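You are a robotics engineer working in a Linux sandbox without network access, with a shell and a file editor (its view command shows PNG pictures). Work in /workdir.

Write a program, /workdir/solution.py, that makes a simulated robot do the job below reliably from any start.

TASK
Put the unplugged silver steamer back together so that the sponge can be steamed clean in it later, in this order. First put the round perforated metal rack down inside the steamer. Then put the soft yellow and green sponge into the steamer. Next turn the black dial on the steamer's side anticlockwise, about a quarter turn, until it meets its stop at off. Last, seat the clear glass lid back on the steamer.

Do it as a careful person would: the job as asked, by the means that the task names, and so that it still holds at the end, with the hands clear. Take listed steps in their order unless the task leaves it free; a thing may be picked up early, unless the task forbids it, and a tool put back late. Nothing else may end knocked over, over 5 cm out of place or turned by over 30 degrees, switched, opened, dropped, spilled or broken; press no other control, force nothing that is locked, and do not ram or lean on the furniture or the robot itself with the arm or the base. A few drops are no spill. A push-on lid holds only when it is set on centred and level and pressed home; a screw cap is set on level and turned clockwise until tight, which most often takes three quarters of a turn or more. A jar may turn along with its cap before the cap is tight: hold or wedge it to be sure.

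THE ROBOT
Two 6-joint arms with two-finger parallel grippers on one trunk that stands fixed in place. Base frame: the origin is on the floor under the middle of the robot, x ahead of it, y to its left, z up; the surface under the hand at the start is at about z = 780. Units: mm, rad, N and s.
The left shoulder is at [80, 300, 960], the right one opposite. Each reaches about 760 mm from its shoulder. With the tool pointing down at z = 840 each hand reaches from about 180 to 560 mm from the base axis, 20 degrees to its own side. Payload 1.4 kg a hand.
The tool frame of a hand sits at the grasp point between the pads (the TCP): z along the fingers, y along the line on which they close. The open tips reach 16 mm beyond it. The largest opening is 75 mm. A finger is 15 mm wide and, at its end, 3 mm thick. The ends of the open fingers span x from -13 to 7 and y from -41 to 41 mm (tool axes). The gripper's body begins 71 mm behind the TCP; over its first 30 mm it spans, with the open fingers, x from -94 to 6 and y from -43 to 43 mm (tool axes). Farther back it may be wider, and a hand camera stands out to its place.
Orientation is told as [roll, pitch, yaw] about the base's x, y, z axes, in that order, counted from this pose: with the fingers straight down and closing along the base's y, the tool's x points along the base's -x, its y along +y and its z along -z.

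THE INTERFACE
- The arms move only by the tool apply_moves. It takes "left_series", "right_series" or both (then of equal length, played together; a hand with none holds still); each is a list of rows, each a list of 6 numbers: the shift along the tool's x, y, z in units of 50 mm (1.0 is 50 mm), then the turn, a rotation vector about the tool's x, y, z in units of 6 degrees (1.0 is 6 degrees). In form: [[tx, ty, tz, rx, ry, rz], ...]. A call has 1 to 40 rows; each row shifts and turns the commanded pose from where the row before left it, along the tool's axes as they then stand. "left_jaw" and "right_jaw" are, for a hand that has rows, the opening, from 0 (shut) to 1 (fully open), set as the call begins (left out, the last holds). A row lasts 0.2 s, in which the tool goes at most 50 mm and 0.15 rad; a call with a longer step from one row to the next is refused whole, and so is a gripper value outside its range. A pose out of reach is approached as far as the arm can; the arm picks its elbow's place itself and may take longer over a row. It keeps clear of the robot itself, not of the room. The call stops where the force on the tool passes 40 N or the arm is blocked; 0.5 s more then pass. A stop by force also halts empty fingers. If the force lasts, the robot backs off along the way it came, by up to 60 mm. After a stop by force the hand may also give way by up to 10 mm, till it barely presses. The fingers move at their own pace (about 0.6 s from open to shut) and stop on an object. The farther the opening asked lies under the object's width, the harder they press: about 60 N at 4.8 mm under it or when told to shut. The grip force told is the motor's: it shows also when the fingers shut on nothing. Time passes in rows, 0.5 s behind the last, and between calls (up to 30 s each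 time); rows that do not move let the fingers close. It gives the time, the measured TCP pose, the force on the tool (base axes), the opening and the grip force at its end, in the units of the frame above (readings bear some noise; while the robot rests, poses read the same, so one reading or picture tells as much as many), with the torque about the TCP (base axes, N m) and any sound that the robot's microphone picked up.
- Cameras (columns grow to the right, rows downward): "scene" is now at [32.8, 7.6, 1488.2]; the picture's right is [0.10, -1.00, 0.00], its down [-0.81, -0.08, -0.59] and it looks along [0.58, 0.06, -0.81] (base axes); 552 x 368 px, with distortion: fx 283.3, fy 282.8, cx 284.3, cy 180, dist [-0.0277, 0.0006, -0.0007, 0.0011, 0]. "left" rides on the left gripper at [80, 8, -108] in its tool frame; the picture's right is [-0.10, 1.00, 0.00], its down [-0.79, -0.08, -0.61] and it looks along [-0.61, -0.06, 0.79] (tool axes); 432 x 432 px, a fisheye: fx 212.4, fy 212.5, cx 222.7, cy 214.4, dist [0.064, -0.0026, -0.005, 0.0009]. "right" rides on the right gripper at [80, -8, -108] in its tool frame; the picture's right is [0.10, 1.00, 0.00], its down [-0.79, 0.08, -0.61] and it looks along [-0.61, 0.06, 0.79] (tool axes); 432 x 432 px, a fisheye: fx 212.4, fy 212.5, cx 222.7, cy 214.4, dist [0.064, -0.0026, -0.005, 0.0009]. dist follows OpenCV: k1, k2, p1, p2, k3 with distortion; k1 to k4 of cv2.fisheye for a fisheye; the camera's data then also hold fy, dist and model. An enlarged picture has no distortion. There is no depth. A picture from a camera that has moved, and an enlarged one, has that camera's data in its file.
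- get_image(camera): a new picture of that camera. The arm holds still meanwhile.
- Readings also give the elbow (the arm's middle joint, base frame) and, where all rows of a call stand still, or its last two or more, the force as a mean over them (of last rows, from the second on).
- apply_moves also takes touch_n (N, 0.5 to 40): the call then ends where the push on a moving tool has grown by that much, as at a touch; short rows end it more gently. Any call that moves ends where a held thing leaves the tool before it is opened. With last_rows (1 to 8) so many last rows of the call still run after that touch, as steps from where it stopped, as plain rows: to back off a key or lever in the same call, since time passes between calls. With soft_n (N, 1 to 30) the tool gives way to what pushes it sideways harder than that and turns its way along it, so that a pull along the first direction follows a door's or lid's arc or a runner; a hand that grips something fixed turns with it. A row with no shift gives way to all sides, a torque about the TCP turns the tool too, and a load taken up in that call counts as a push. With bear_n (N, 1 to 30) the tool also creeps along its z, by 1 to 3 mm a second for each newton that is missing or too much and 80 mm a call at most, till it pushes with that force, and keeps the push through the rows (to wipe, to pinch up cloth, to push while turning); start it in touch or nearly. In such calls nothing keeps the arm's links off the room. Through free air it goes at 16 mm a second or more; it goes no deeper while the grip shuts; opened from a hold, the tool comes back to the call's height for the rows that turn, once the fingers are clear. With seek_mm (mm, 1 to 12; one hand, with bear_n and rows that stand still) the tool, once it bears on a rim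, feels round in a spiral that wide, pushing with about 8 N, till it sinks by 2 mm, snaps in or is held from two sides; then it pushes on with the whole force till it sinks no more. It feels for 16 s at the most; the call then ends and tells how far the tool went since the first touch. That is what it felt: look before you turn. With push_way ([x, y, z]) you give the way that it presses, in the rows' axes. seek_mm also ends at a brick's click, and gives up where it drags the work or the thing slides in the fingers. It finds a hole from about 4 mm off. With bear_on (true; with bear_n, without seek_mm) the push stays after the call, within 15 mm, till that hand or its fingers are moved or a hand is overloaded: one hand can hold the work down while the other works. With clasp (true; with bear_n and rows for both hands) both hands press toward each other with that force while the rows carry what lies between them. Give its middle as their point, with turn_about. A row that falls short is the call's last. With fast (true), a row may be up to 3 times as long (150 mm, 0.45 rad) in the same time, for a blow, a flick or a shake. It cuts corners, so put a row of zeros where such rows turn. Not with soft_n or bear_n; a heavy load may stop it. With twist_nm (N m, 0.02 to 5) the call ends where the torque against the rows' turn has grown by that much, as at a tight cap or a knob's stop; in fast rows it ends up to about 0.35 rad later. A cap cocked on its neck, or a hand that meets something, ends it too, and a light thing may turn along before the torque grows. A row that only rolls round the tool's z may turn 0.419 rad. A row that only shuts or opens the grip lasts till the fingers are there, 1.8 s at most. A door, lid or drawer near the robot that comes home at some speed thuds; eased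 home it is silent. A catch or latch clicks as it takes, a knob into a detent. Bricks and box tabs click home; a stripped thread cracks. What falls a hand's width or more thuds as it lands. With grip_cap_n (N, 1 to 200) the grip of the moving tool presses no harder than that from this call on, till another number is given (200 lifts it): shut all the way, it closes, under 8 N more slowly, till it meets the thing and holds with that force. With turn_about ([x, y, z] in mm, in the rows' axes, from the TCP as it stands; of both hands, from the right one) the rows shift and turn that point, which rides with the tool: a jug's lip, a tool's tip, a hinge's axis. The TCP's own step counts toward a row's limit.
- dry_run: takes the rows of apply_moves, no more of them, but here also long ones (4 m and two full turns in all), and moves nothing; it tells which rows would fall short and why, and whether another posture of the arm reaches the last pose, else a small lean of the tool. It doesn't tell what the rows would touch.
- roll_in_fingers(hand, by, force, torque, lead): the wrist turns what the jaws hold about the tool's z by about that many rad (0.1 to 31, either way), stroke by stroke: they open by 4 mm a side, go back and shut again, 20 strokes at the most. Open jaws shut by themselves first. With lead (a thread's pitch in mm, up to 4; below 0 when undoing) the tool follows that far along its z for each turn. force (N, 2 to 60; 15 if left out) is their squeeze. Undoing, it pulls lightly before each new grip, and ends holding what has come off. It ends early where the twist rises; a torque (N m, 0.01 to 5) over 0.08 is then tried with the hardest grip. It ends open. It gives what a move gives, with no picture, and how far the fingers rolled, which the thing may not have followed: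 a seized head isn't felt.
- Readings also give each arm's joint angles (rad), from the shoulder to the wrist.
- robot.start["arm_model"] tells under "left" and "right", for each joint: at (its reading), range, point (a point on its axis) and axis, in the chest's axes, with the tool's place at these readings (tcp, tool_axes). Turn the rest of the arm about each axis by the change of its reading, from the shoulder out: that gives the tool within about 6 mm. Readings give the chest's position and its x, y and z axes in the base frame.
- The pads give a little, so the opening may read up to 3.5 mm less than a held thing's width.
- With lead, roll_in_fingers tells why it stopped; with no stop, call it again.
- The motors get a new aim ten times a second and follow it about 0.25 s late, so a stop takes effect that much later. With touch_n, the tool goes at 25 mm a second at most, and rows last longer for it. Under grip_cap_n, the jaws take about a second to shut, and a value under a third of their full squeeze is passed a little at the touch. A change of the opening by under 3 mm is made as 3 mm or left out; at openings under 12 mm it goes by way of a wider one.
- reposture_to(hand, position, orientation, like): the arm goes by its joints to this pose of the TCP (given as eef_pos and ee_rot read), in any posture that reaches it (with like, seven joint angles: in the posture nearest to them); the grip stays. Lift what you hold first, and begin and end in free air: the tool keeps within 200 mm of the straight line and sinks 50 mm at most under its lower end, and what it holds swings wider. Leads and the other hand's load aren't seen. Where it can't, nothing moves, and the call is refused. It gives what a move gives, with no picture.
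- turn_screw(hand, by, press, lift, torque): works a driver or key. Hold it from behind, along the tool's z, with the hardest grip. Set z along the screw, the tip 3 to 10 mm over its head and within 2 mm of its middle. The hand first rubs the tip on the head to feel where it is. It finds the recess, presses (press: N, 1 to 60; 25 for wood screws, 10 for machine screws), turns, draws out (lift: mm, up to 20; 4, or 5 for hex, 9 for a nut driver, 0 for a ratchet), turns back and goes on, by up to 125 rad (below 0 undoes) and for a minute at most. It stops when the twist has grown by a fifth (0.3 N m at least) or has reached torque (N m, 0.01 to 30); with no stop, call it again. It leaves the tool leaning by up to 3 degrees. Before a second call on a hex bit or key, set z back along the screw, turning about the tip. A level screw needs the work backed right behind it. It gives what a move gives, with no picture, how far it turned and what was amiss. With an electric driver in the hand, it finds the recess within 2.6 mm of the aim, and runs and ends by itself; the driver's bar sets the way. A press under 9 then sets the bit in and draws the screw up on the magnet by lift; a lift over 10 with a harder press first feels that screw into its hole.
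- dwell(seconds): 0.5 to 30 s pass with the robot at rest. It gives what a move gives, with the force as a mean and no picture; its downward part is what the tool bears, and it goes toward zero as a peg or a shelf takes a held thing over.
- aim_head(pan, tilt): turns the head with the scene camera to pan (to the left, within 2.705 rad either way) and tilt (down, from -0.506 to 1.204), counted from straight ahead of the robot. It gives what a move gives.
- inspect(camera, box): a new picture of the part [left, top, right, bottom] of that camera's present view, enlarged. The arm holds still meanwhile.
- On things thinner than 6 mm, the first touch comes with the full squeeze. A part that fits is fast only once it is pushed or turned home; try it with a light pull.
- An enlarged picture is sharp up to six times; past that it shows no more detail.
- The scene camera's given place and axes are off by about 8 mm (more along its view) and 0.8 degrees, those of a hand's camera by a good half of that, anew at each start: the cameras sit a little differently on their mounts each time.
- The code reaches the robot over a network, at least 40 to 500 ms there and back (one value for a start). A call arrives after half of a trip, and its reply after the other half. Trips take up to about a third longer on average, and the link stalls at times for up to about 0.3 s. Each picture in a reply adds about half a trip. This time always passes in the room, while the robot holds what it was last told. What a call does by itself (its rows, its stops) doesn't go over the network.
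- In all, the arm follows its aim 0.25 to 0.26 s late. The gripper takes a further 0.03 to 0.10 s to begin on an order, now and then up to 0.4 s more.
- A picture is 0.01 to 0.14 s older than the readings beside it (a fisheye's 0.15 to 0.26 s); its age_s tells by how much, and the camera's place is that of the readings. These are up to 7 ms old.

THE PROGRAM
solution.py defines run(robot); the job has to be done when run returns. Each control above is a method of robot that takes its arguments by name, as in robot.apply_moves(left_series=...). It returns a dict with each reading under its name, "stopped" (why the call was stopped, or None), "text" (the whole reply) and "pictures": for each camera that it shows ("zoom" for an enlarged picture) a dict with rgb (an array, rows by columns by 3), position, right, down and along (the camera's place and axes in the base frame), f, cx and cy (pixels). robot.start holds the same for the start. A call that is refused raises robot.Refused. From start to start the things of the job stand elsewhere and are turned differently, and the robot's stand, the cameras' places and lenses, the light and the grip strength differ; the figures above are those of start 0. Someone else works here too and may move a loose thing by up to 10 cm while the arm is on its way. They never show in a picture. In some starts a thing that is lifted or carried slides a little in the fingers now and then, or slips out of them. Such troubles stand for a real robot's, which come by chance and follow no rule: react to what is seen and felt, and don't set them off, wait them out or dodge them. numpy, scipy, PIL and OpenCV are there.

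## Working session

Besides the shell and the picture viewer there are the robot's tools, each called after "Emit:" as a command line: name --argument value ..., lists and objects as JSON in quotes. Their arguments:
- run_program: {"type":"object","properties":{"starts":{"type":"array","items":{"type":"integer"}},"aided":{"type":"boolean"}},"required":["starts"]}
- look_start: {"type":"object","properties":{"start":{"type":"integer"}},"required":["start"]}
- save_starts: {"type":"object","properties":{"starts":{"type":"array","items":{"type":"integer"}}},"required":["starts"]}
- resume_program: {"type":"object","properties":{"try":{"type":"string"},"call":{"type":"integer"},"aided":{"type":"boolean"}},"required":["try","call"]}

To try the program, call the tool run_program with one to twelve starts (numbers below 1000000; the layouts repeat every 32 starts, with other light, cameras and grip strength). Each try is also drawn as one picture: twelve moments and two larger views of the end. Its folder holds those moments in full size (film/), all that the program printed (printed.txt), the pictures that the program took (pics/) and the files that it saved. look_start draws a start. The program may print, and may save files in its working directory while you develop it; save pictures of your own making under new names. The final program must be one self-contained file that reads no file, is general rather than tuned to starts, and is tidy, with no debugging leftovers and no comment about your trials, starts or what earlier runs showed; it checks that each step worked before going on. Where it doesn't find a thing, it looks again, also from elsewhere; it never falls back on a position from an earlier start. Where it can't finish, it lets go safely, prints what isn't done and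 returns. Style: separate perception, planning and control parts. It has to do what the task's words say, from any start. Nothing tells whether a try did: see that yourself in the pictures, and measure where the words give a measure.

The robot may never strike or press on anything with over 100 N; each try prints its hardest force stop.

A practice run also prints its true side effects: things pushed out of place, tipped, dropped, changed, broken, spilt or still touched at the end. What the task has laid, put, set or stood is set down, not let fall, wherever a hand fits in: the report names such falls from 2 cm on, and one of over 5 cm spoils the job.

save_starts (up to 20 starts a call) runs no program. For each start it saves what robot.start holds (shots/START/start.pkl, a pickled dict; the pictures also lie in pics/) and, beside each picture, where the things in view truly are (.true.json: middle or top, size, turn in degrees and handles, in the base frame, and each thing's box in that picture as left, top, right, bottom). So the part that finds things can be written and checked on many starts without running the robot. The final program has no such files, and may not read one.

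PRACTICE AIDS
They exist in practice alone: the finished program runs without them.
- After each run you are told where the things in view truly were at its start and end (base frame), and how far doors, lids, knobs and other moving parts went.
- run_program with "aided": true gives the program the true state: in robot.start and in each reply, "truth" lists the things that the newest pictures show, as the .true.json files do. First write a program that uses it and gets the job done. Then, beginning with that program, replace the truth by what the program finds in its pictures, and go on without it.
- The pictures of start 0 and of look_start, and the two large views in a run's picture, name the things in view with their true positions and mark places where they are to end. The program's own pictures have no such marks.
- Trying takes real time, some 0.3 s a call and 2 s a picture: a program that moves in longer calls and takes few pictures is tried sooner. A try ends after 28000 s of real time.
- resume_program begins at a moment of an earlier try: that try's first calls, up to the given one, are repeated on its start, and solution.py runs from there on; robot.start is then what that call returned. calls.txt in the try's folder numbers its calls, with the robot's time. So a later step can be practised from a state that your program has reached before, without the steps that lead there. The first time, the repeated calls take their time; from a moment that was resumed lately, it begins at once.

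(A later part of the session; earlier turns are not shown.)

View /workdir/dev/v.png

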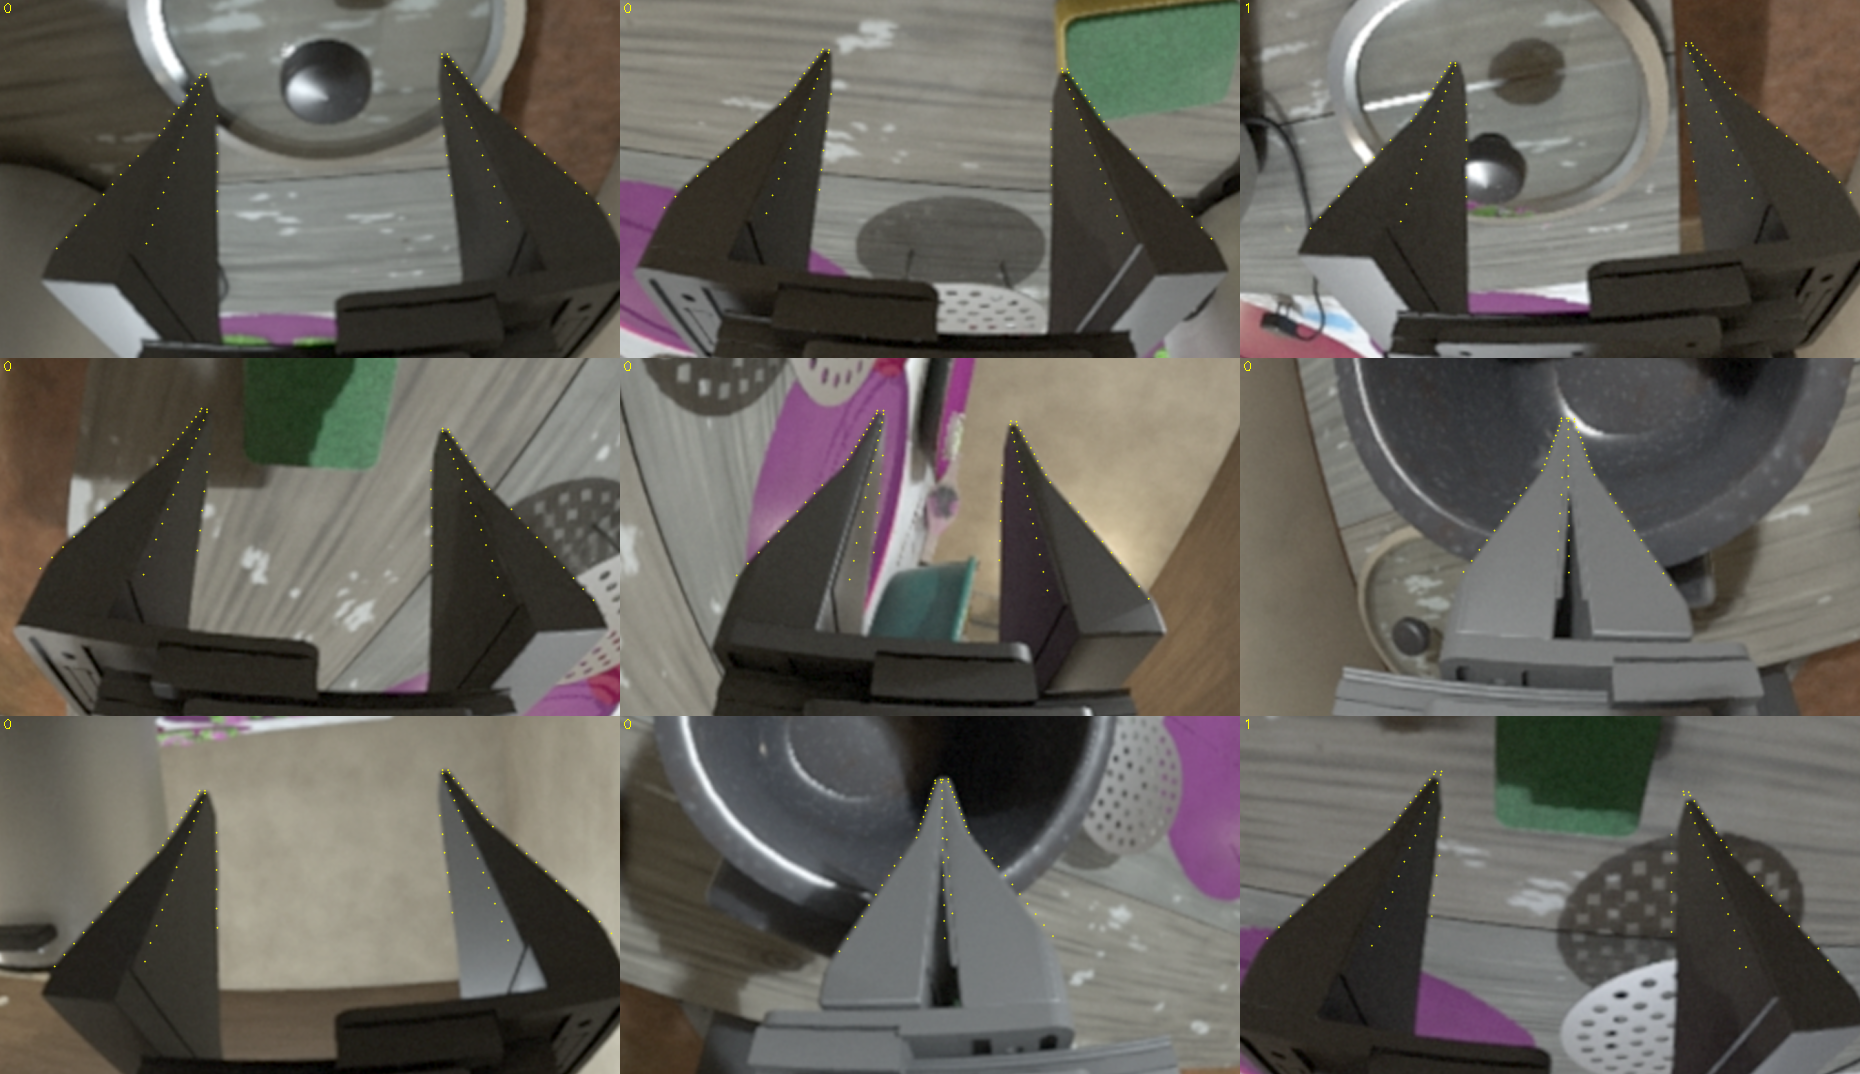

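```bash
cd /workdir; ls; ls src dev; wc -l src/*.py; cat src/a_base.py
```

```text
dev
pics
runs
shots
solution.py
src
start0
dev:
cam.py
core.py
corr.pkl
dbg.py
e1.py
e2.py
e3.py
e4.py
e5.py
e6.py
fake.py
g1.py
g2.py
g3.py
g4.py
k1.py
k2.py
kin.py
lib.py
m0.png
m1.png
m2.png
m3.png
mont.py
o1.txt
o2.txt
p1.py
p2.py
plan.py
show.py
summ.py
t1.py
t2.py
t3.py
t4.py
t5.py
v.png
v2.png
v_lid.png
v_steamer.png
xlib.py

src:
a_base.py
b_see.py
c_plan.py
d_hand.py
hooks.py
x1.py
  122 src/a_base.py
  131 src/b_see.py
  214 src/c_plan.py
   85 src/d_hand.py
   35 src/hooks.py
   32 src/x1.py
  619 total
"""Puts the steamer together: rack in, sponge in, dial to off, lid on.

Lengths are in mm, angles in rad. A frame is a 4 x 4 pose; most functions also take stacks of them.
The frames of the things:
  steamer  middle of the rim, x out through the dial, z up
  rack     middle of the plate's top, x toward a leg, z up
  sponge   middle, x along its length, z through the green face
  lid      middle of the rim's underside, z through the knob
"""
import math

import cv2
import numpy as np
from scipy.spatial.transform import Rotation

rad = math.radians
X, Y, Z = np.eye(3)

TABLE_Z = 780.0
RIM_HEIGHT, RIM_INNER, RIM_OUTER = 240.0, 89.5, 103.0
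POT_DEPTH = 185.0
DIAL_DROP, DIAL_DISC, DIAL_FACE, DIAL_BAR = 188.0, 104.0, 115.0, 125.0
RACK_RADIUS, RACK_HEIGHT = 80.0, 60.0
SPONGE_HALF = np.array([45.0, 30.0, 16.0])
LID_RADIUS, KNOB_HEIGHT = 104.0, 55.0
RESTING_Z = {'steamer': TABLE_Z + RIM_HEIGHT, 'rack': TABLE_Z + RACK_HEIGHT,
             'sponge': TABLE_Z + SPONGE_HALF[2], 'lid': TABLE_Z}


class Trouble(Exception):
    """A step could not be done."""


# ---------------------------------------------------------------- geometry

def norm(v):
    return np.linalg.norm(v, axis=-1)


def unit(v):
    return np.asarray(v, float) / (norm(v)[..., None] + 1e-12)


def heading(angle):
    return np.stack([np.cos(angle), np.sin(angle), np.zeros_like(angle, float)], -1)


def azimuth(v):
    return np.arctan2(v[..., 1], v[..., 0])


def wrap(angle, period=2 * math.pi):
    return (angle + period / 2) % period - period / 2


def rotation(vector):
    return Rotation.from_rotvec(np.array(vector, float)).as_matrix()


def frame(position=(0, 0, 0), axes=np.eye(3)):
    T = np.zeros(np.broadcast_shapes(np.shape(position)[:-1], np.shape(axes)[:-2]) + (4, 4))
    T[..., :3, :3], T[..., :3, 3], T[..., 3, 3] = axes, position, 1
    return T


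def origin(T):
    return T[..., :3, 3]


def axis(T, index):
    return T[..., :3, index]


def tilt(T):
    return np.arccos(np.clip(T[..., 2, 2], -1, 1))


def place(T, points):
    return points @ np.swapaxes(T[..., :3, :3], -1, -2) + T[..., None, :3, 3]


def moved(T, shift=(0, 0, 0), turn=(0, 0, 0)):
    """The frame shifted, and turned about its own origin, both in base axes."""
    return frame(origin(T) + shift, rotation(turn) @ T[..., :3, :3])


def turn_between(A, B):
    return Rotation.from_matrix(B[..., :3, :3] @ np.swapaxes(A[..., :3, :3], -1, -2)).as_rotvec()


def tool_axes(bearing, dip, roll=0.0):
    """Fingers along a bearing, dipping below level; at roll 0 the hand camera hangs underneath."""
    z = heading(bearing) * math.cos(dip) - Z * math.sin(dip)
    y = heading(bearing + math.pi / 2)
    return np.c_[np.cross(y, z), y, z] @ rotation(Z * roll)


def columns(*parts):
    return np.column_stack(parts)


def outside(value, low, high):
    return value - np.clip(value, low, high)


def search(score, start, spread, rounds=12, count=200):
    """Climbs a batched score by the cross-entropy method; returns the best parameters and their score."""
    random = np.random.default_rng(0)
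    mean, scale = np.array(start, float), np.array(spread, float)
    best, shape = mean, np.eye(len(mean))
    for _ in range(rounds):
        steps = random.standard_normal((count, len(mean))) @ np.linalg.cholesky(shape).T
        trials = np.vstack([best, mean, mean + steps * scale])
        values = score(trials)
        order = np.argsort(-values)
        best, value = trials[order[0]], values[order[0]]
        elite = trials[order[:count // 8]]
        offsets = (elite - mean) / np.maximum(scale, 1e-9)
        shape = 0.3 * shape + 0.7 * offsets.T @ offsets / len(elite) + 1e-9 * np.eye(len(mean))
        mean = elite.mean(0)
    return best, float(value)
```

```bash
cd /workdir; cat src/b_see.py src/c_plan.py
```

```text
# ---------------------------------------------------------------- perception

class View:
    """A picture with its camera, and maps of its edges."""

    def __init__(self, picture, correction=np.eye(4)):
        self.data = picture
        self.camera = correction @ frame(picture['position'], np.c_[picture['right'], picture['down'], picture['along']])
        self.colour = np.asarray(picture['rgb'], np.float32) / 255
        self.brightness = self.colour.mean(2)
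        self.edges, self.fields = self.find_edges(), {}

    def project(self, points):
        x, y, z = np.moveaxis((points - origin(self.camera)) @ self.camera[:3, :3], -1, 0)
        lens, k = self.data.get('model'), self.data.get('dist')
        if lens == 'fisheye':
            r = np.hypot(x, y) + 1e-9
            angle = np.minimum(np.arctan2(r, z), 1.6)
            scale = angle * np.polyval([*k[::-1], 1], angle ** 2) / r
            x, y = x * scale, y * scale
        else:
            x, y = x / np.maximum(z, 1), y / np.maximum(z, 1)
            if k is not None:
                r2 = np.minimum(x * x + y * y, 4)
                scale = np.polyval([k[4], k[1], k[0], 1], r2) + 2 * (k[2] * y + k[3] * x)
                x, y = x * scale + k[3] * r2, y * scale + k[2] * r2
        f = self.data['f']
        return np.stack([self.data['cx'] + f * x, self.data['cy'] + self.data.get('fy', f) * y], -1).astype(np.float32)

    def sample(self, image, points):
        pixels = self.project(points)
        return cv2.remap(image, pixels[..., 0], pixels[..., 1], cv2.INTER_LINEAR)

    def pixels_per_mm(self, point):
        return self.data['f'] / norm(point - origin(self.camera))

    def find_edges(self):
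        """Thin edges, each as the doubled angle of its normal, weighted by how far it stands out of the grain."""
        image = cv2.GaussianBlur(np.sqrt(self.colour + 0.01), (0, 0), 0.9)
        gx, gy = cv2.Sobel(image, -1, 1, 0) / 8, cv2.Sobel(image, -1, 0, 1) / 8
        doubled = ((gx + 1j * gy) ** 2).mean(2)
        strength = np.sqrt(np.abs(doubled))
        gradient = np.sqrt(doubled) * 3e4
        thin = cv2.Canny(gradient.real.astype(np.int16), gradient.imag.astype(np.int16), 1, 1, L2gradient=True) > 0
        grain = 3 * np.median(strength[self.brightness > 0.02]) + 0.002
        doubled *= thin / (strength ** 2 + grain ** 2)
        return np.dstack([doubled.real, doubled.imag]).astype(np.float32)

    def along_edges(self, frames, outline, blur):
        """For each frame and each stroke of an outline: 1 where the picture has an edge that runs along it."""
        if blur not in self.fields:
            near, around = (cv2.GaussianBlur(self.edges, (0, 0), width) for width in (blur, 3 * blur + 3))
            self.fields[blur] = (near - around) * (3.4 * blur)
        start, end = (self.project(place(frames, outline[:, i])) for i in (0, 1))
        field = cv2.remap(self.fields[blur], start[..., 0], start[..., 1], cv2.INTER_LINEAR)
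        dx, dy = np.moveaxis(end - start, -1, 0)
        match = (field[..., 0] * (dy * dy - dx * dx) - field[..., 1] * 2 * dx * dy) / (dx * dx + dy * dy + 1e-9)
        return np.clip(match, -0.3, 1)

    def support(self, frames, outline, blur):
        return self.along_edges(frames, outline, blur).mean(-1)


def strokes(points, directions):
    """An outline: pairs of points, each a short stroke along an edge of a thing."""
    return np.stack([points, points + 0.5 * unit(directions)], 1)


def ring(radius, height=0.0, count=72, centre=(0, 0, 0), phase=0.0):
    angles = np.arange(count) * 2 * math.pi / count + phase
    return strokes(heading(angles) * radius + Z * height + centre, heading(angles + math.pi / 2))


def segment(a, b, count=8):
    return strokes(np.linspace(a, b, count), np.subtract(b, a))


def refine(view, outline, guess, shift, turn, blurs, cue=None):
    """Moves a frame, by about the given shift and turn on each of its axes, till its outline lies on the edges.

    Returns the frame and the share of the outline that the picture supports.
    """
    spread = np.r_[np.broadcast_to(shift, 3), np.broadcast_to(turn, 3)]

    def frames(x):
        return guess @ frame(x[..., :3] * spread[:3], rotation(x[..., 3:] * spread[3:]))

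    def score(x, blur):
        value = view.support(frames(x), outline, blur) - 0.003 * norm(x) ** 2 - norm(outside(x, -3, 3))
        return value if cue is None else value + cue(view, frames(x))

    x = np.zeros(6)
    for level, blur in enumerate(blurs):
        x = search(lambda x: score(x, blur), x, [0.5 ** level] * 6, rounds=10, count=120)[0]
    return frames(x), float(view.support(frames(x)[None], outline, blurs[-1])[0])


def peaks(view, frames, scores, apart, count):
    """The best frames that lie at least so many pixels from each other."""
    pixels, scores, best = view.project(origin(frames)), scores.copy(), []
    for _ in range(count):
        index = np.argmax(scores)
        best.append(frames[index])
        scores[norm(pixels - pixels[index]) < apart] = -np.inf
    return best


def locate(view, outline, guess, reach, turn, cue=None, depth=8.0, blur=4.0):
    """Scans across the line of sight around a guess and refines the best matches."""
    sight = unit(origin(guess) - origin(view.camera))
    across = unit(np.cross(sight, axis(view.camera, 1)))
    step = max(blur / view.pixels_per_mm(origin(guess)), reach / 20)
    span = np.arange(-int(reach / step), int(reach / step) + 1) * step
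    grid = np.stack(np.meshgrid(span, span, [-depth, 0, depth]), -1).reshape(-1, 3)
    frames = moved(guess, grid @ [across, np.cross(sight, across), sight])
    scores = view.support(frames, outline, blur) + (0 if cue is None else cue(view, frames))
    fits = [refine(view, outline, start, depth, turn, (blur, blur / 2, 1.3), cue)
            for start in peaks(view, frames, scores, 3 * blur, 4)]
    return max(fits, key=lambda fit: fit[1] + (0 if cue is None else cue(view, fit[0][None])[0]))


def rack_holes():
    rings = ((6, 18), (12, 34), (18, 50), (24, 66))
    return np.vstack([heading(np.arange(count) * 2 * math.pi / count - rad(17.2)) * radius for count, radius in rings])


RACK_EDGE = ring(RACK_RADIUS, count=90)
RACK_HOLES = np.vstack([ring(4, count=4, centre=hole, phase=i) for i, hole in enumerate(rack_holes())])
RACK_OUTLINE = np.vstack([RACK_EDGE, RACK_HOLES])


# ---------------------------------------------------------------- planning

def corner(a, b):
    """Signed distance to the region where both signed distances are negative."""
    return np.hypot(np.maximum(a, 0), np.maximum(b, 0)) + np.minimum(np.maximum(a, b), 0)


def steamer_distance(points, steamer):
    x, y, z = np.moveaxis((points - origin(steamer)) @ steamer[:3, :3], -1, 0)
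    r = np.hypot(x, y)
    wall = corner(np.maximum(r - RIM_OUTER, RIM_INNER + 0.04 * z - r), z)
    handles = corner(corner(np.abs(np.abs(y) - 118) - 17, np.abs(x) - 38), np.abs(z + 38) - 10)
    dial = corner(np.hypot(y, z + DIAL_DROP) - 17, np.abs(x - 112) - 13)
    return np.minimum(wall, np.minimum(handles, dial))


def loose_distance(points, name, thing):
    x, y, z = np.moveaxis((points - origin(thing)) @ thing[:3, :3], -1, 0)
    if name == 'sponge':
        return corner(corner(np.abs(x) - SPONGE_HALF[0], np.abs(y) - SPONGE_HALF[1]), np.abs(z) - SPONGE_HALF[2])
    r = np.hypot(x, y)
    if name == 'rack':
        return corner(r - RACK_RADIUS, z)
    return np.minimum(corner(r - LID_RADIUS, z - 38 + 24 * (r / LID_RADIUS) ** 2), corner(r - 22, z - 63))


def hand_spheres(opening, side):
    """Spheres (x, y, z, radius) that cover the fingers, the gripper and its camera, in the tool frame."""
    spheres = [[-44, 0, z, 31] for z in (-110, -130, -150)] + [[-82, 0, -104, 14], [-44, 0, -170, 38]]
    spheres += [[x, side * 6, -128, 8] for x in range(-5, 75, 12)] + [[88, side * 8, -128, 21]]
    finger_edges = (((6, 1.5, 13), (6, 5, -15)), ((6, 9, -26), (6, 25, -58)), ((-6, 1.5, 13), (-30, 5, -12)),
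                    ((-45, 9, -24), (-90, 25, -59)), ((6, 25, -66), (-90, 25, -66)))
    for sign in (-1, 1):
        for a, b in finger_edges:
            spheres += [[x, sign * (y + opening / 2), z, 2] for x, y, z in np.linspace(a, b, 4)]
        spheres += [[x, sign * 39, z, 4] for x in (2, -21, -44, -67, -90) for z in (-75, -92)]
        spheres += [[x, sign * 14, z, 4] for x in (2, -90) for z in (-75, -92)]
    spheres = np.array(spheres, float)
    spheres[:, 3] += 4 + 0.04 * norm(spheres[:, :3])
    return spheres


def load_spheres(name, hold):
    """Spheres that cover a thing held at the given frame within the tool frame."""
    around = heading(np.arange(24) * math.pi / 12)
    if name == 'rack':
        legs = around[::8]
        points = np.vstack([around * RACK_RADIUS, legs * 52 - Z * 30, legs * 46 - Z * 57])
    elif name == 'lid':
        points = around * LID_RADIUS
    else:
        points = np.array([[x, y, z] for x in (-1, 0, 1) for y in (-1, 1) for z in (-1, 1)]) * SPONGE_HALF
    return np.c_[place(hold, points), np.full(len(points), 6.0)]


class Arm:
    """Kinematics of one arm. Its bias takes a pose as the motors read it to the pose that the cameras see."""

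    JOINTS = [0, 1, 3, 4, 5, 6]

    def __init__(self, start, name):
        model, chest = start['arm_model'][name], np.array(start['chest position'])
        at, point, span, axes = (np.array(model[key], float)[self.JOINTS] for key in ('at', 'point', 'range', 'axis'))
        self.side = 1 if name == 'left' else -1
        self.at, self.points = at, point + chest
        self.crosses = [np.cross(np.eye(3), unit(a)) for a in axes]
        self.end = frame(model['tcp'] + chest, Rotation.from_matrix(np.array(model['tool_axes']).T).as_matrix())
        self.hard_limits, self.limits = span.T + [[0.01], [-0.01]], span.T + [[0.08], [-0.08]]
        self.hard_limits[0, 2], self.limits[0, 2] = 0.27, 0.45
        self.forget_bias()

    def forget_bias(self):
        self.bias_shift, self.bias_turn = np.zeros(3), np.zeros(3)

    def biased(self, reading):
        return moved(reading, self.bias_shift, self.bias_turn)

    def set_bias(self, reading, seen):
        self.bias_shift, self.bias_turn = origin(seen) - origin(reading), turn_between(reading, seen)

    def chain(self, q):
        """Tool frames, as they would be read, and joint places for a stack of postures."""
        R, t, joints = np.tile(np.eye(3), (len(q), 1, 1)), np.zeros((len(q), 3)), []
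        for i, K in enumerate(self.crosses):
            joints.append(R @ self.points[i] + t)
            angle = (q[:, i] - self.at[i])[:, None, None]
            R = R @ (np.eye(3) + np.sin(angle) * K + (1 - np.cos(angle)) * (K @ K))
            t = joints[-1] - R @ self.points[i]
        return frame(t, R) @ self.end, np.stack(joints, 1)

    def tool(self, q):
        return self.biased(self.chain(q[None])[0][0])

    def body(self, q, spheres):
        """Tool frames, and the centres and radii of spheres that cover the hand and the arm."""
        reading, joints = self.chain(q)
        T = self.biased(reading)
        shoulder, elbow, wrist, knuckle = np.moveaxis(joints[:, 1:5] + self.bias_shift, 1, 0)
        links = [knuckle, (knuckle + wrist) / 2, (shoulder + elbow) / 2]
        links += [wrist + (elbow - wrist) * share for share in np.linspace(0, 1, 6)]
        return T, np.concatenate([place(T, spheres[:, :3]), np.stack(links, 1)], 1), np.r_[spheres[:, 3], [52] * 9]

    def bearing(self, point):
        return azimuth(point - self.points[0])

    def seeds(self, point, count=12):
        swing = -self.side * self.bearing(point)
        return np.random.default_rng(0).uniform([swing - 0.3, 0.2, 0.5, 0.0, 0.9, -2.0],
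                                                [swing + 0.3, 1.0, 1.6, 1.2, 2.2, 2.0], (count, 6))

    def solve(self, residual, seeds, rounds=40, limits=None):
        """Least squares over the joints from several seeds at once; returns the best posture and its misfit."""
        low, high = self.limits if limits is None else limits
        q = np.clip(np.atleast_2d(seeds), low, high)
        damping, r = np.full(len(q), 300.0), residual(q)
        for _ in range(rounds):
            nudged = residual((q[:, None] + 1e-4 * np.eye(6)).reshape(-1, 6)).reshape(len(q), 6, -1)
            J = (nudged - r[:, None]) / 1e-4
            slope = (J @ r[..., None])[..., 0]
            free = ~(((q <= low) & (slope > 0)) | ((q >= high) & (slope < 0)))
            J = J * free[..., None]
            normal = J @ J.transpose(0, 2, 1) + damping[:, None, None] * np.eye(6)
            step = -np.linalg.solve(normal, (slope * free)[..., None])[..., 0]
            trial = np.clip(q + step * np.minimum(1, 0.4 / (np.abs(step).max(1, keepdims=True) + 1e-9)), low, high)
            trial_r = residual(trial)
            better = norm(trial_r) < norm(r)
            q[better], r[better] = trial[better], trial_r[better]
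            damping = np.clip(np.where(better, damping / 3, damping * 5), 1e-2, 1e9)
            if np.abs(step).max() < 2e-4:
                break
        best = np.argmin(norm(r))
        return q[best], float(norm(r[best]))


def pose_goal(target, stiffness=100.0):
    """Residuals that draw the tool to a frame; the stiffness weighs turns against shifts."""
    return lambda T: columns(origin(T) - origin(target), stiffness * (T - target)[:, :3, :3].reshape(-1, 9))


class Planner:
    """Finds postures and paths for one arm, with a given opening and load, among given things."""

    def __init__(self, arm, things, opening, load=None, without=None):
        self.arm = arm
        self.things = {name: thing for name, thing in things.items() if name != without}
        self.spheres = hand_spheres(opening, arm.side)
        if load is not None:
            self.spheres = np.vstack([self.spheres, load_spheres(*load)])

    def gaps(self, q):
        T, points, radii = self.arm.body(q, self.spheres)
        distance = points[..., 2] - TABLE_Z + 3
        for name, thing in self.things.items():
            distance = np.minimum(distance, steamer_distance(points, thing) if name == 'steamer'
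                                  else loose_distance(points, name, thing))
        return T, distance - radii

    def posture(self, goal, seeds, near=None, margin=0.0):
        def residual(q):
            T, gaps = self.gaps(q)
            return columns(goal(T), 2 * np.minimum(gaps - margin, 0), 20 * (q - (q if near is None else near)))
        return self.arm.solve(residual, seeds)

    def track(self, goals, q):
        """Postures that meet one goal after another, each near the one before; and the worst misfit."""
        path, worst = [], 0.0
        for goal in goals:
            q, misfit = self.posture(goal, q, near=q)
            path.append(q)
            worst = max(worst, misfit)
        return path, worst

    def line(self, q, shift, stiffness=60.0):
        """Postures that shift the tool along a straight line; and the worst misfit."""
        start, count = self.arm.tool(q), math.ceil(norm(shift) / 20)
        return self.track([pose_goal(moved(start, shift * (i + 1) / count), stiffness) for i in range(count)], q)

    def route(self, start, end, berth=40.0):
        """A path through free air: the straight one in joint space, bent where it passes too near to something."""
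        share = np.linspace(0, 1, 21)[1:, None]

        def paths(bends):
            bent = np.sin(math.pi * share) * bends[:, None, :6] + np.sin(2 * math.pi * share) * bends[:, None, 6:]
            return np.clip(start + share * (end - start) + bent, *self.arm.hard_limits)

        def score(bends):
            gaps = self.gaps(paths(bends).reshape(-1, 6))[1].min(1).reshape(len(bends), -1)
            crowding = np.maximum(berth - gaps, 0) ** 2 + 20 * np.maximum(8 - gaps, 0) ** 2
            return -crowding.mean(1) - 400 * norm(bends) ** 2

        bends = np.zeros(12)
        if score(bends[None])[0] < -10:
            bends = search(score, bends, [0.25] * 6 + [0.12] * 6, rounds=12, count=64)[0]
        return list(paths(bends[None])[0])


def plan_rest(arm):
    """A posture swung out to the side, clear of the work and of the scene camera's view."""
    bearing = arm.side * rad(62)
    target = frame(arm.points[0] * [1, 1, 0] + heading(bearing) * 370 + Z * 1010, tool_axes(bearing, rad(60)))
    return arm.solve(lambda q: pose_goal(target)(arm.chain(q)[0]), arm.seeds(origin(target), 4))[0]


def plan_look(planner, point, eye):
    """A posture from which the hand camera, as near to the given eye as it gets, sees a point past the fingers."""
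    side = planner.arm.side
    lens, gaze = np.array([[80.0, 8.0 * side, -108.0]]), unit([-0.35, -0.04 * side, 0.94])

    def goal(T):
        camera = place(T, lens)[:, 0]
        return columns(0.25 * (camera - eye), 70 * (T[:, :3, :3] @ gaze - unit(point - camera)))
    return planner.posture(goal, planner.arm.seeds(point), margin=25.0)
```

```bash
cd /workdir; cat src/d_hand.py src/hooks.py src/x1.py dev/lib.py dev/fake.py
```

```text
# ---------------------------------------------------------------- control

class Link:
    """The robot together with its newest readings."""

    def __init__(self, robot):
        self.robot, self.readings = robot, dict(robot.start)

    def call(self, control, **arguments):
        reply = getattr(self.robot, control)(**arguments)
        self.readings.update(reply)
        return reply


class Hand:
    """Moves one arm through postures. The soft joints trail their command, so the command is given a lead."""

    def __init__(self, link, name):
        self.link, self.name = link, name
        self.arm = Arm(link.robot.start, name)
        self.load = None
        self.restart()

    def read(self, key):
        return self.link.readings[f'{self.name}_{key}']

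    def reading(self):
        return frame(self.read('eef_pos'), Rotation.from_euler('xyz', self.read('ee_rot')).as_matrix() * [-1, 1, -1])

    def tool(self):
        return self.arm.biased(self.reading())

    def posture(self):
        goal, joints = pose_goal(self.reading()), np.array(self.read('joint angles'))[Arm.JOINTS]
        return self.arm.solve(lambda q: columns(goal(self.arm.chain(q)[0]), 10 * (q - joints)), joints,
                              limits=(joints - 0.2, joints + 0.2))[0]

    def restart(self):
        """Takes up the command from where the arm is, as the robot does after a stop."""
        self.aim, self.goal, self.lead = self.reading(), self.posture(), np.zeros(6)
        self.command = self.goal

    def follow(self, path, pace=40.0, jaw=None, **options):
        """Runs through postures at up to pace mm a row; tells whether it ran to the end."""
        commands = [self.command]
        for q in np.clip(np.array(path) + self.lead, *self.arm.hard_limits):
            commands += list(np.linspace(commands[-1], q, 2 + int(np.abs(q - commands[-1]).max() / 0.08))[1:])
        rows = []
        for target in self.arm.chain(np.array(commands[1:]))[0]:
            step = np.linalg.inv(self.aim) @ target
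            turn = turn_between(np.eye(4), step)
            count = 1 + int(max(norm(origin(step)) / pace, norm(turn) / min(0.14, pace / 200)))
            rows += [np.r_[origin(step) @ rotation(turn * i / count) / 50, turn / rad(6)] / count for i in range(count)]
            self.aim = target
        if jaw is not None:
            options[f'{self.name}_jaw'] = float(np.clip(jaw / 75, 0, 1))
        self.command, self.goal = commands[-1], path[-1]
        for i in range(0, len(rows), 40):
            reply = self.link.call('apply_moves', **{f'{self.name}_series': np.array(rows[i:i + 40]).tolist()}, **options)
            if reply['stopped'] or any('out of reach' in key for key in reply):
                self.restart()
                return False
        return True

    def lag(self):
        """The shift and the turn from where the tool is to where it should be."""
        tool, wanted = self.tool(), self.arm.tool(self.goal)
        return origin(wanted) - origin(tool), turn_between(tool, wanted)

    def trim(self):
        self.lead = np.clip(self.command - self.posture(), -0.3, 0.3)

    def settle(self, within=2.5, tries=4):
        """Adds to the lead until the tool stands where it should."""
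        for _ in range(tries):
            shift, turn = self.lag()
            if norm(shift) < within and norm(turn) < within / 100:
                break
            self.trim()
            self.follow([self.goal], pace=15.0)

    def set_jaw(self, opening, **options):
        self.follow([self.goal] * 3, jaw=opening, **options)


# ======== dev hooks ========
import pickle,time
np.set_printoptions(precision=1,suppress=True,linewidth=220)
LOG=[];NAMES={'rack':'steaming rack','steamer':'food steamer','sponge':'sponge','dial':'food steamer heat dial','lid':'food steamer lid'}
TRUTH={};TAG=['']
def describe(T):
    R=T[:3,:3];z=R[:,2];az=math.atan2(z[1],z[0]);el=math.asin(np.clip(-z[2],-1,1));y=np.array([-math.sin(az),math.cos(az),0]);x=np.cross(y,z)
    return '%s%s'%(T[:3,3].round().astype(int),np.degrees([az,el,math.atan2(R[:,0]@y,R[:,0]@x)]).round().astype(int))
def thing(T): return '%s yaw %.0f tilt %.1f high %.0f'%(origin(T),np.degrees(azimuth(axis(T,0))),np.degrees(tilt(T)),np.degrees(azimuth(-axis(T,2))))
def truth_frame(name,t):
    c=np.array(t['centre'],float)
    if name=='sponge':
        k=np.array(t['corners'])[:,:2];e=k[1]-k[0];f=k[2]-k[1];yaw=azimuth(e if norm(e)>norm(f) else f)
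    else: yaw=rad(t['yaw']+{'steamer':-90,'rack':17.2,'lid':0}[name])
    return frame([c[0],c[1],RESTING_Z[name]],rotation(Z*yaw))
def brief(t): return {k:v for k,v in t.items() if k in('centre','yaw','tilt','now','top_z')}
_call=Link.call;N=[0]
def call(self,control,**a):
    r=_call(self,control,**a);N[0]+=1
    now={n:t for t in r.get('truth',[]) for n in NAMES if NAMES[n]==t['name']};TRUTH.update(now)
    if r.get('pictures'):
        LOG.append(dict(n=N[0],tag=TAG[0],control=control,args=a,truth=now,readings={k:v for k,v in self.readings.items() if k not in('pictures','text','truth')}))
        pickle.dump(LOG,open('log.pkl','wb'))
    notes=[(k,v) for k,v in r.items() if k not in self.robot.start and 'allow' not in k and 'mean' not in k and k!='truth']
    if notes or r.get('stopped'): print('   !!',N[0],r.get('stopped'),notes)
    return r
Link.call=call
_follow=Hand.follow
def follow(self,path,*a,**k):
    import sys
    ok=_follow(self,path,*a,**k);s,t=self.lag();f=sys._getframe(1)
    print('  %d %s %s %s lag %s %.1f lead %s F %s op %.1f'%(N[0],self.name[0],f.f_code.co_name,describe(self.tool()),s.round().astype(int),np.degrees(norm(t)),np.degrees(self.lead).round().astype(int),np.round(self.read('force')).astype(int),self.read('opening')))
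    return ok
Hand.follow=follow
def zoom(link,p,half,tag):
    TAG[0]=tag;cam=CAM[0];d=np.array(p)-cam['position'];z=d@cam['along']
    u,v=cam['cx']+cam['f']*(d@cam['right'])/z,cam['cy']+cam['f']*(d@cam['down'])/z;k=cam['f']*half/np.linalg.norm(d)
    return link.call('inspect',camera='scene',box=[int(max(0,u-k*1.5)),int(max(0,v-k)),int(min(552,u+k*1.5)),int(min(368,v+k))])
CAM=[0]
def run(robot):
    link=Link(robot);H={n:Hand(link,n) for n in('left','right')}
    for h in H.values():
        P=Planner(h.arm,{},75);up,_=P.line(h.goal,Z*90);h.follow(up+P.route(up[-1],plan_rest(h.arm)))
    link.call('aim_head',pan=0.0,tilt=0.98)
    TAG[0]='all';CAM[0]=link.call('get_image',camera='scene')['pictures']['scene']
    th={n:truth_frame(n,TRUTH[n]) for n in RESTING_Z}
    zoom(link,origin(th['steamer'])-Z*80,175,'steamer');zoom(link,origin(th['rack'])-Z*10,85,'rack');zoom(link,origin(th['lid'])+Z*15,115,'lid');zoom(link,origin(th['sponge']),70,'sponge')
    def look(h,q,tag,jaw,box=None):
        h.follow(Planner(h.arm,th,75).route(h.goal,q),jaw=jaw);h.settle(5,1);TAG[0]=tag;link.call('get_image',camera=h.name)
        if box: TAG[0]=tag+'z';link.call('inspect',camera=h.name,box=box)
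    def at(h,T,jaw):
        q,m=Planner(h.arm,th,jaw).posture(pose_goal(T,50),h.arm.seeds(origin(T)),margin=12);print('misfit',m);return q
    R,L=H['right'],H['left'];pot=origin(th['steamer'])
    c=origin(th['sponge']);a=azimuth(axis(th['sponge'],0));a=wrap(a,math.pi)
    look(R,at(R,frame(c+Z*75,tool_axes(a,rad(95))),75),'hsponge',75)
    c=origin(th['rack']);a=R.arm.bearing(c)
    look(R,at(R,frame(c-heading(a)*110-heading(a+1.57)*30+Z*65,tool_axes(a,rad(15),rad(90))),40),'hrack',40)
    q,m=plan_look(Planner(R.arm,th,0),pot-Z*70,pot+Z*190);print(m);look(R,q,'hpot',0)
    d=place(th['steamer'],np.array([[120,0,-188.]]))[0];a=azimuth(-axis(th['steamer'],0));h=R if a>-.5 else L
    if h is L: R.follow(Planner(R.arm,th,75).route(R.goal,plan_rest(R.arm)))
    a=np.clip(a+.4,-.6,.6);A=tool_axes(a,rad(18),rad(70))
    look(h,at(h,frame(d-A[:,2]*60,A),30),'hdial',30,[130,90,330,290])
    R.follow(Planner(R.arm,th,75).route(R.goal,plan_rest(R.arm)))
    c=origin(th['lid'])+Z*55;A=tool_axes(L.arm.bearing(c),rad(32))
    look(L,at(L,frame(c-A[:,2]*60+Z*15,A),75),'hlid',75)
    q,m=plan_look(Planner(L.arm,th,0),pot-Z*70,pot+Z*190);print(m);look(L,q,'hpot',0)
import sys,pickle,json,glob,os,numpy as np,cv2
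def load(*parts):
    g={};exec(compile(''.join(open('/workdir/src/'+p).read() for p in parts),'src','exec'),g);return g
def pic(run,n):
    f=[f for f in glob.glob(f'/workdir/runs/{run}/pics/{n:03d}_*.png')][0]
    c=json.load(open(f[:-4]+'.json'));c['rgb']=cv2.imread(f)[...,::-1].copy();return c
def log(run): return pickle.load(open(f'/workdir/runs/{run}/log.pkl','rb'))
def start(s): return pickle.load(open(f'/workdir/shots/{s%32}/start.pkl','rb'))
def runs(p): return sorted((os.path.basename(r) for r in glob.glob(f'/workdir/runs/{p}_start*')),key=lambda r:int(r.split('start')[1]))
def sheet(ims,cols,size,out='/workdir/dev/v.png'):
    o=[]
    for t,i in ims:
        k=size/max(i.shape[:2]);i=cv2.resize(np.ascontiguousarray(i),None,fx=k,fy=k,interpolation=cv2.INTER_AREA if k<1 else cv2.INTER_CUBIC);cv2.putText(i,t,(3,12),0,.42,(255,255,0));o.append(i)
    H=max(i.shape[0] for i in o);W=max(i.shape[1] for i in o);S=np.zeros((H*((len(o)+cols-1)//cols),W*cols,3),'uint8')
    for k,i in enumerate(o): S[H*(k//cols):H*(k//cols)+i.shape[0],W*(k%cols):W*(k%cols)+i.shape[1]]=i
    cv2.imwrite(out,S[...,::-1])
def gam(i,g=.7): return (255*(i/255)**g).astype('uint8')
np.set_printoptions(precision=1,suppress=True,linewidth=200)
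def pics(run,*tags):
    fs=[f for f in sorted(glob.glob(f'/workdir/runs/{run}/pics/*.png')) if not os.path.basename(f).startswith('000_')]
    out=[]
    for e,f in zip(log(run),fs):
        if tags and e['tag'] not in tags: continue
        c=json.load(open(f[:-4]+'.json'));c['rgb']=cv2.imread(f)[...,::-1].copy();out.append((e,c))
    return out
def draw(view,T,outline,col=(255,255,0),im=None,k=2):
    if im is None: im=cv2.resize(gam(np.array(view.data['rgb'])),None,fx=k,fy=k,interpolation=cv2.INTER_CUBIC)
    P=outline[:,0]@T[:3,:3].T+T[:3,3]
    for u,v in view.project(P):
        if abs(u)<3000 and abs(v)<3000: cv2.circle(im,(int((u+.5)*k-.5),int((v+.5)*k-.5)),1,col,-1)
    return im
def truth(s,name):
    t={}
    for c in('left','right','scene'):
        for x in json.load(open(f'/workdir/shots/{s%32}/pics/000_{c}.true.json'))['things']: t[x['name']]=x
    return t[{'rack':'steaming rack','steamer':'food steamer','sponge':'sponge','dial':'food steamer heat dial','lid':'food steamer lid'}[name]]
"""Kinematic stand-in to catch plain bugs before a run."""
import sys,pickle,json,importlib.util,numpy as np
from scipy.spatial.transform import Rotation as Rot
spec=importlib.util.spec_from_file_location('sol','/workdir/solution.py');sol=importlib.util.module_from_spec(spec);spec.loader.exec_module(sol)
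class Robot:
    Refused=Exception
    def __init__(s,n):
        s.start=pickle.load(open(f'/workdir/shots/{n}/start.pkl','rb'));t={}
        for c in('left','right','scene'):
            for x in json.load(open(f'/workdir/shots/{n}/pics/000_{c}.true.json'))['things']: t[x['name']]=x
        s.start['truth']=list(t.values());s.st=dict(s.start);s.arm={h:sol.Arm(s.start,h) for h in('left','right')}
    def apply_moves(s,**k):
        for h in('left','right'):
            if h+'_series' not in k: continue
            a=s.arm[h];assert len(k[h+'_series'])<=40
            q=np.array(s.st[h+'_joint angles'])[[0,1,3,4,5,6]];p=np.array(s.st[h+'_eef_pos']);R=Rot.from_euler('xyz',s.st[h+'_ee_rot']).as_matrix()*[-1,1,-1]
            for r in k[h+'_series']:
                r=np.array(r);assert np.linalg.norm(r[:3])<=1.001 and np.linalg.norm(r[3:])*np.radians(6)<=.1501
                p=p+R@r[:3]*50;R=R@Rot.from_rotvec(r[3:]*np.radians(6)).as_matrix();g=sol.pose_goal(sol.frame(p,R));q,e=a.solve(lambda q:g(a.chain(q)[0]),q,limits=a.hard_limits)
                if e>2: print('FAKE out of reach',e,np.degrees(q))
            s.st[h+'_eef_pos']=list(p);s.st[h+'_ee_rot']=list(Rot.from_matrix(R*[-1,1,-1]).as_euler('xyz'));s.st[h+'_joint angles']=list(np.insert(q,2,0))
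        return dict(s.st)
    def __getattr__(s,n): return lambda **k: dict(s.st)
import os;os.chdir('/tmp')
sol.run(Robot(int(sys.argv[1])))
```

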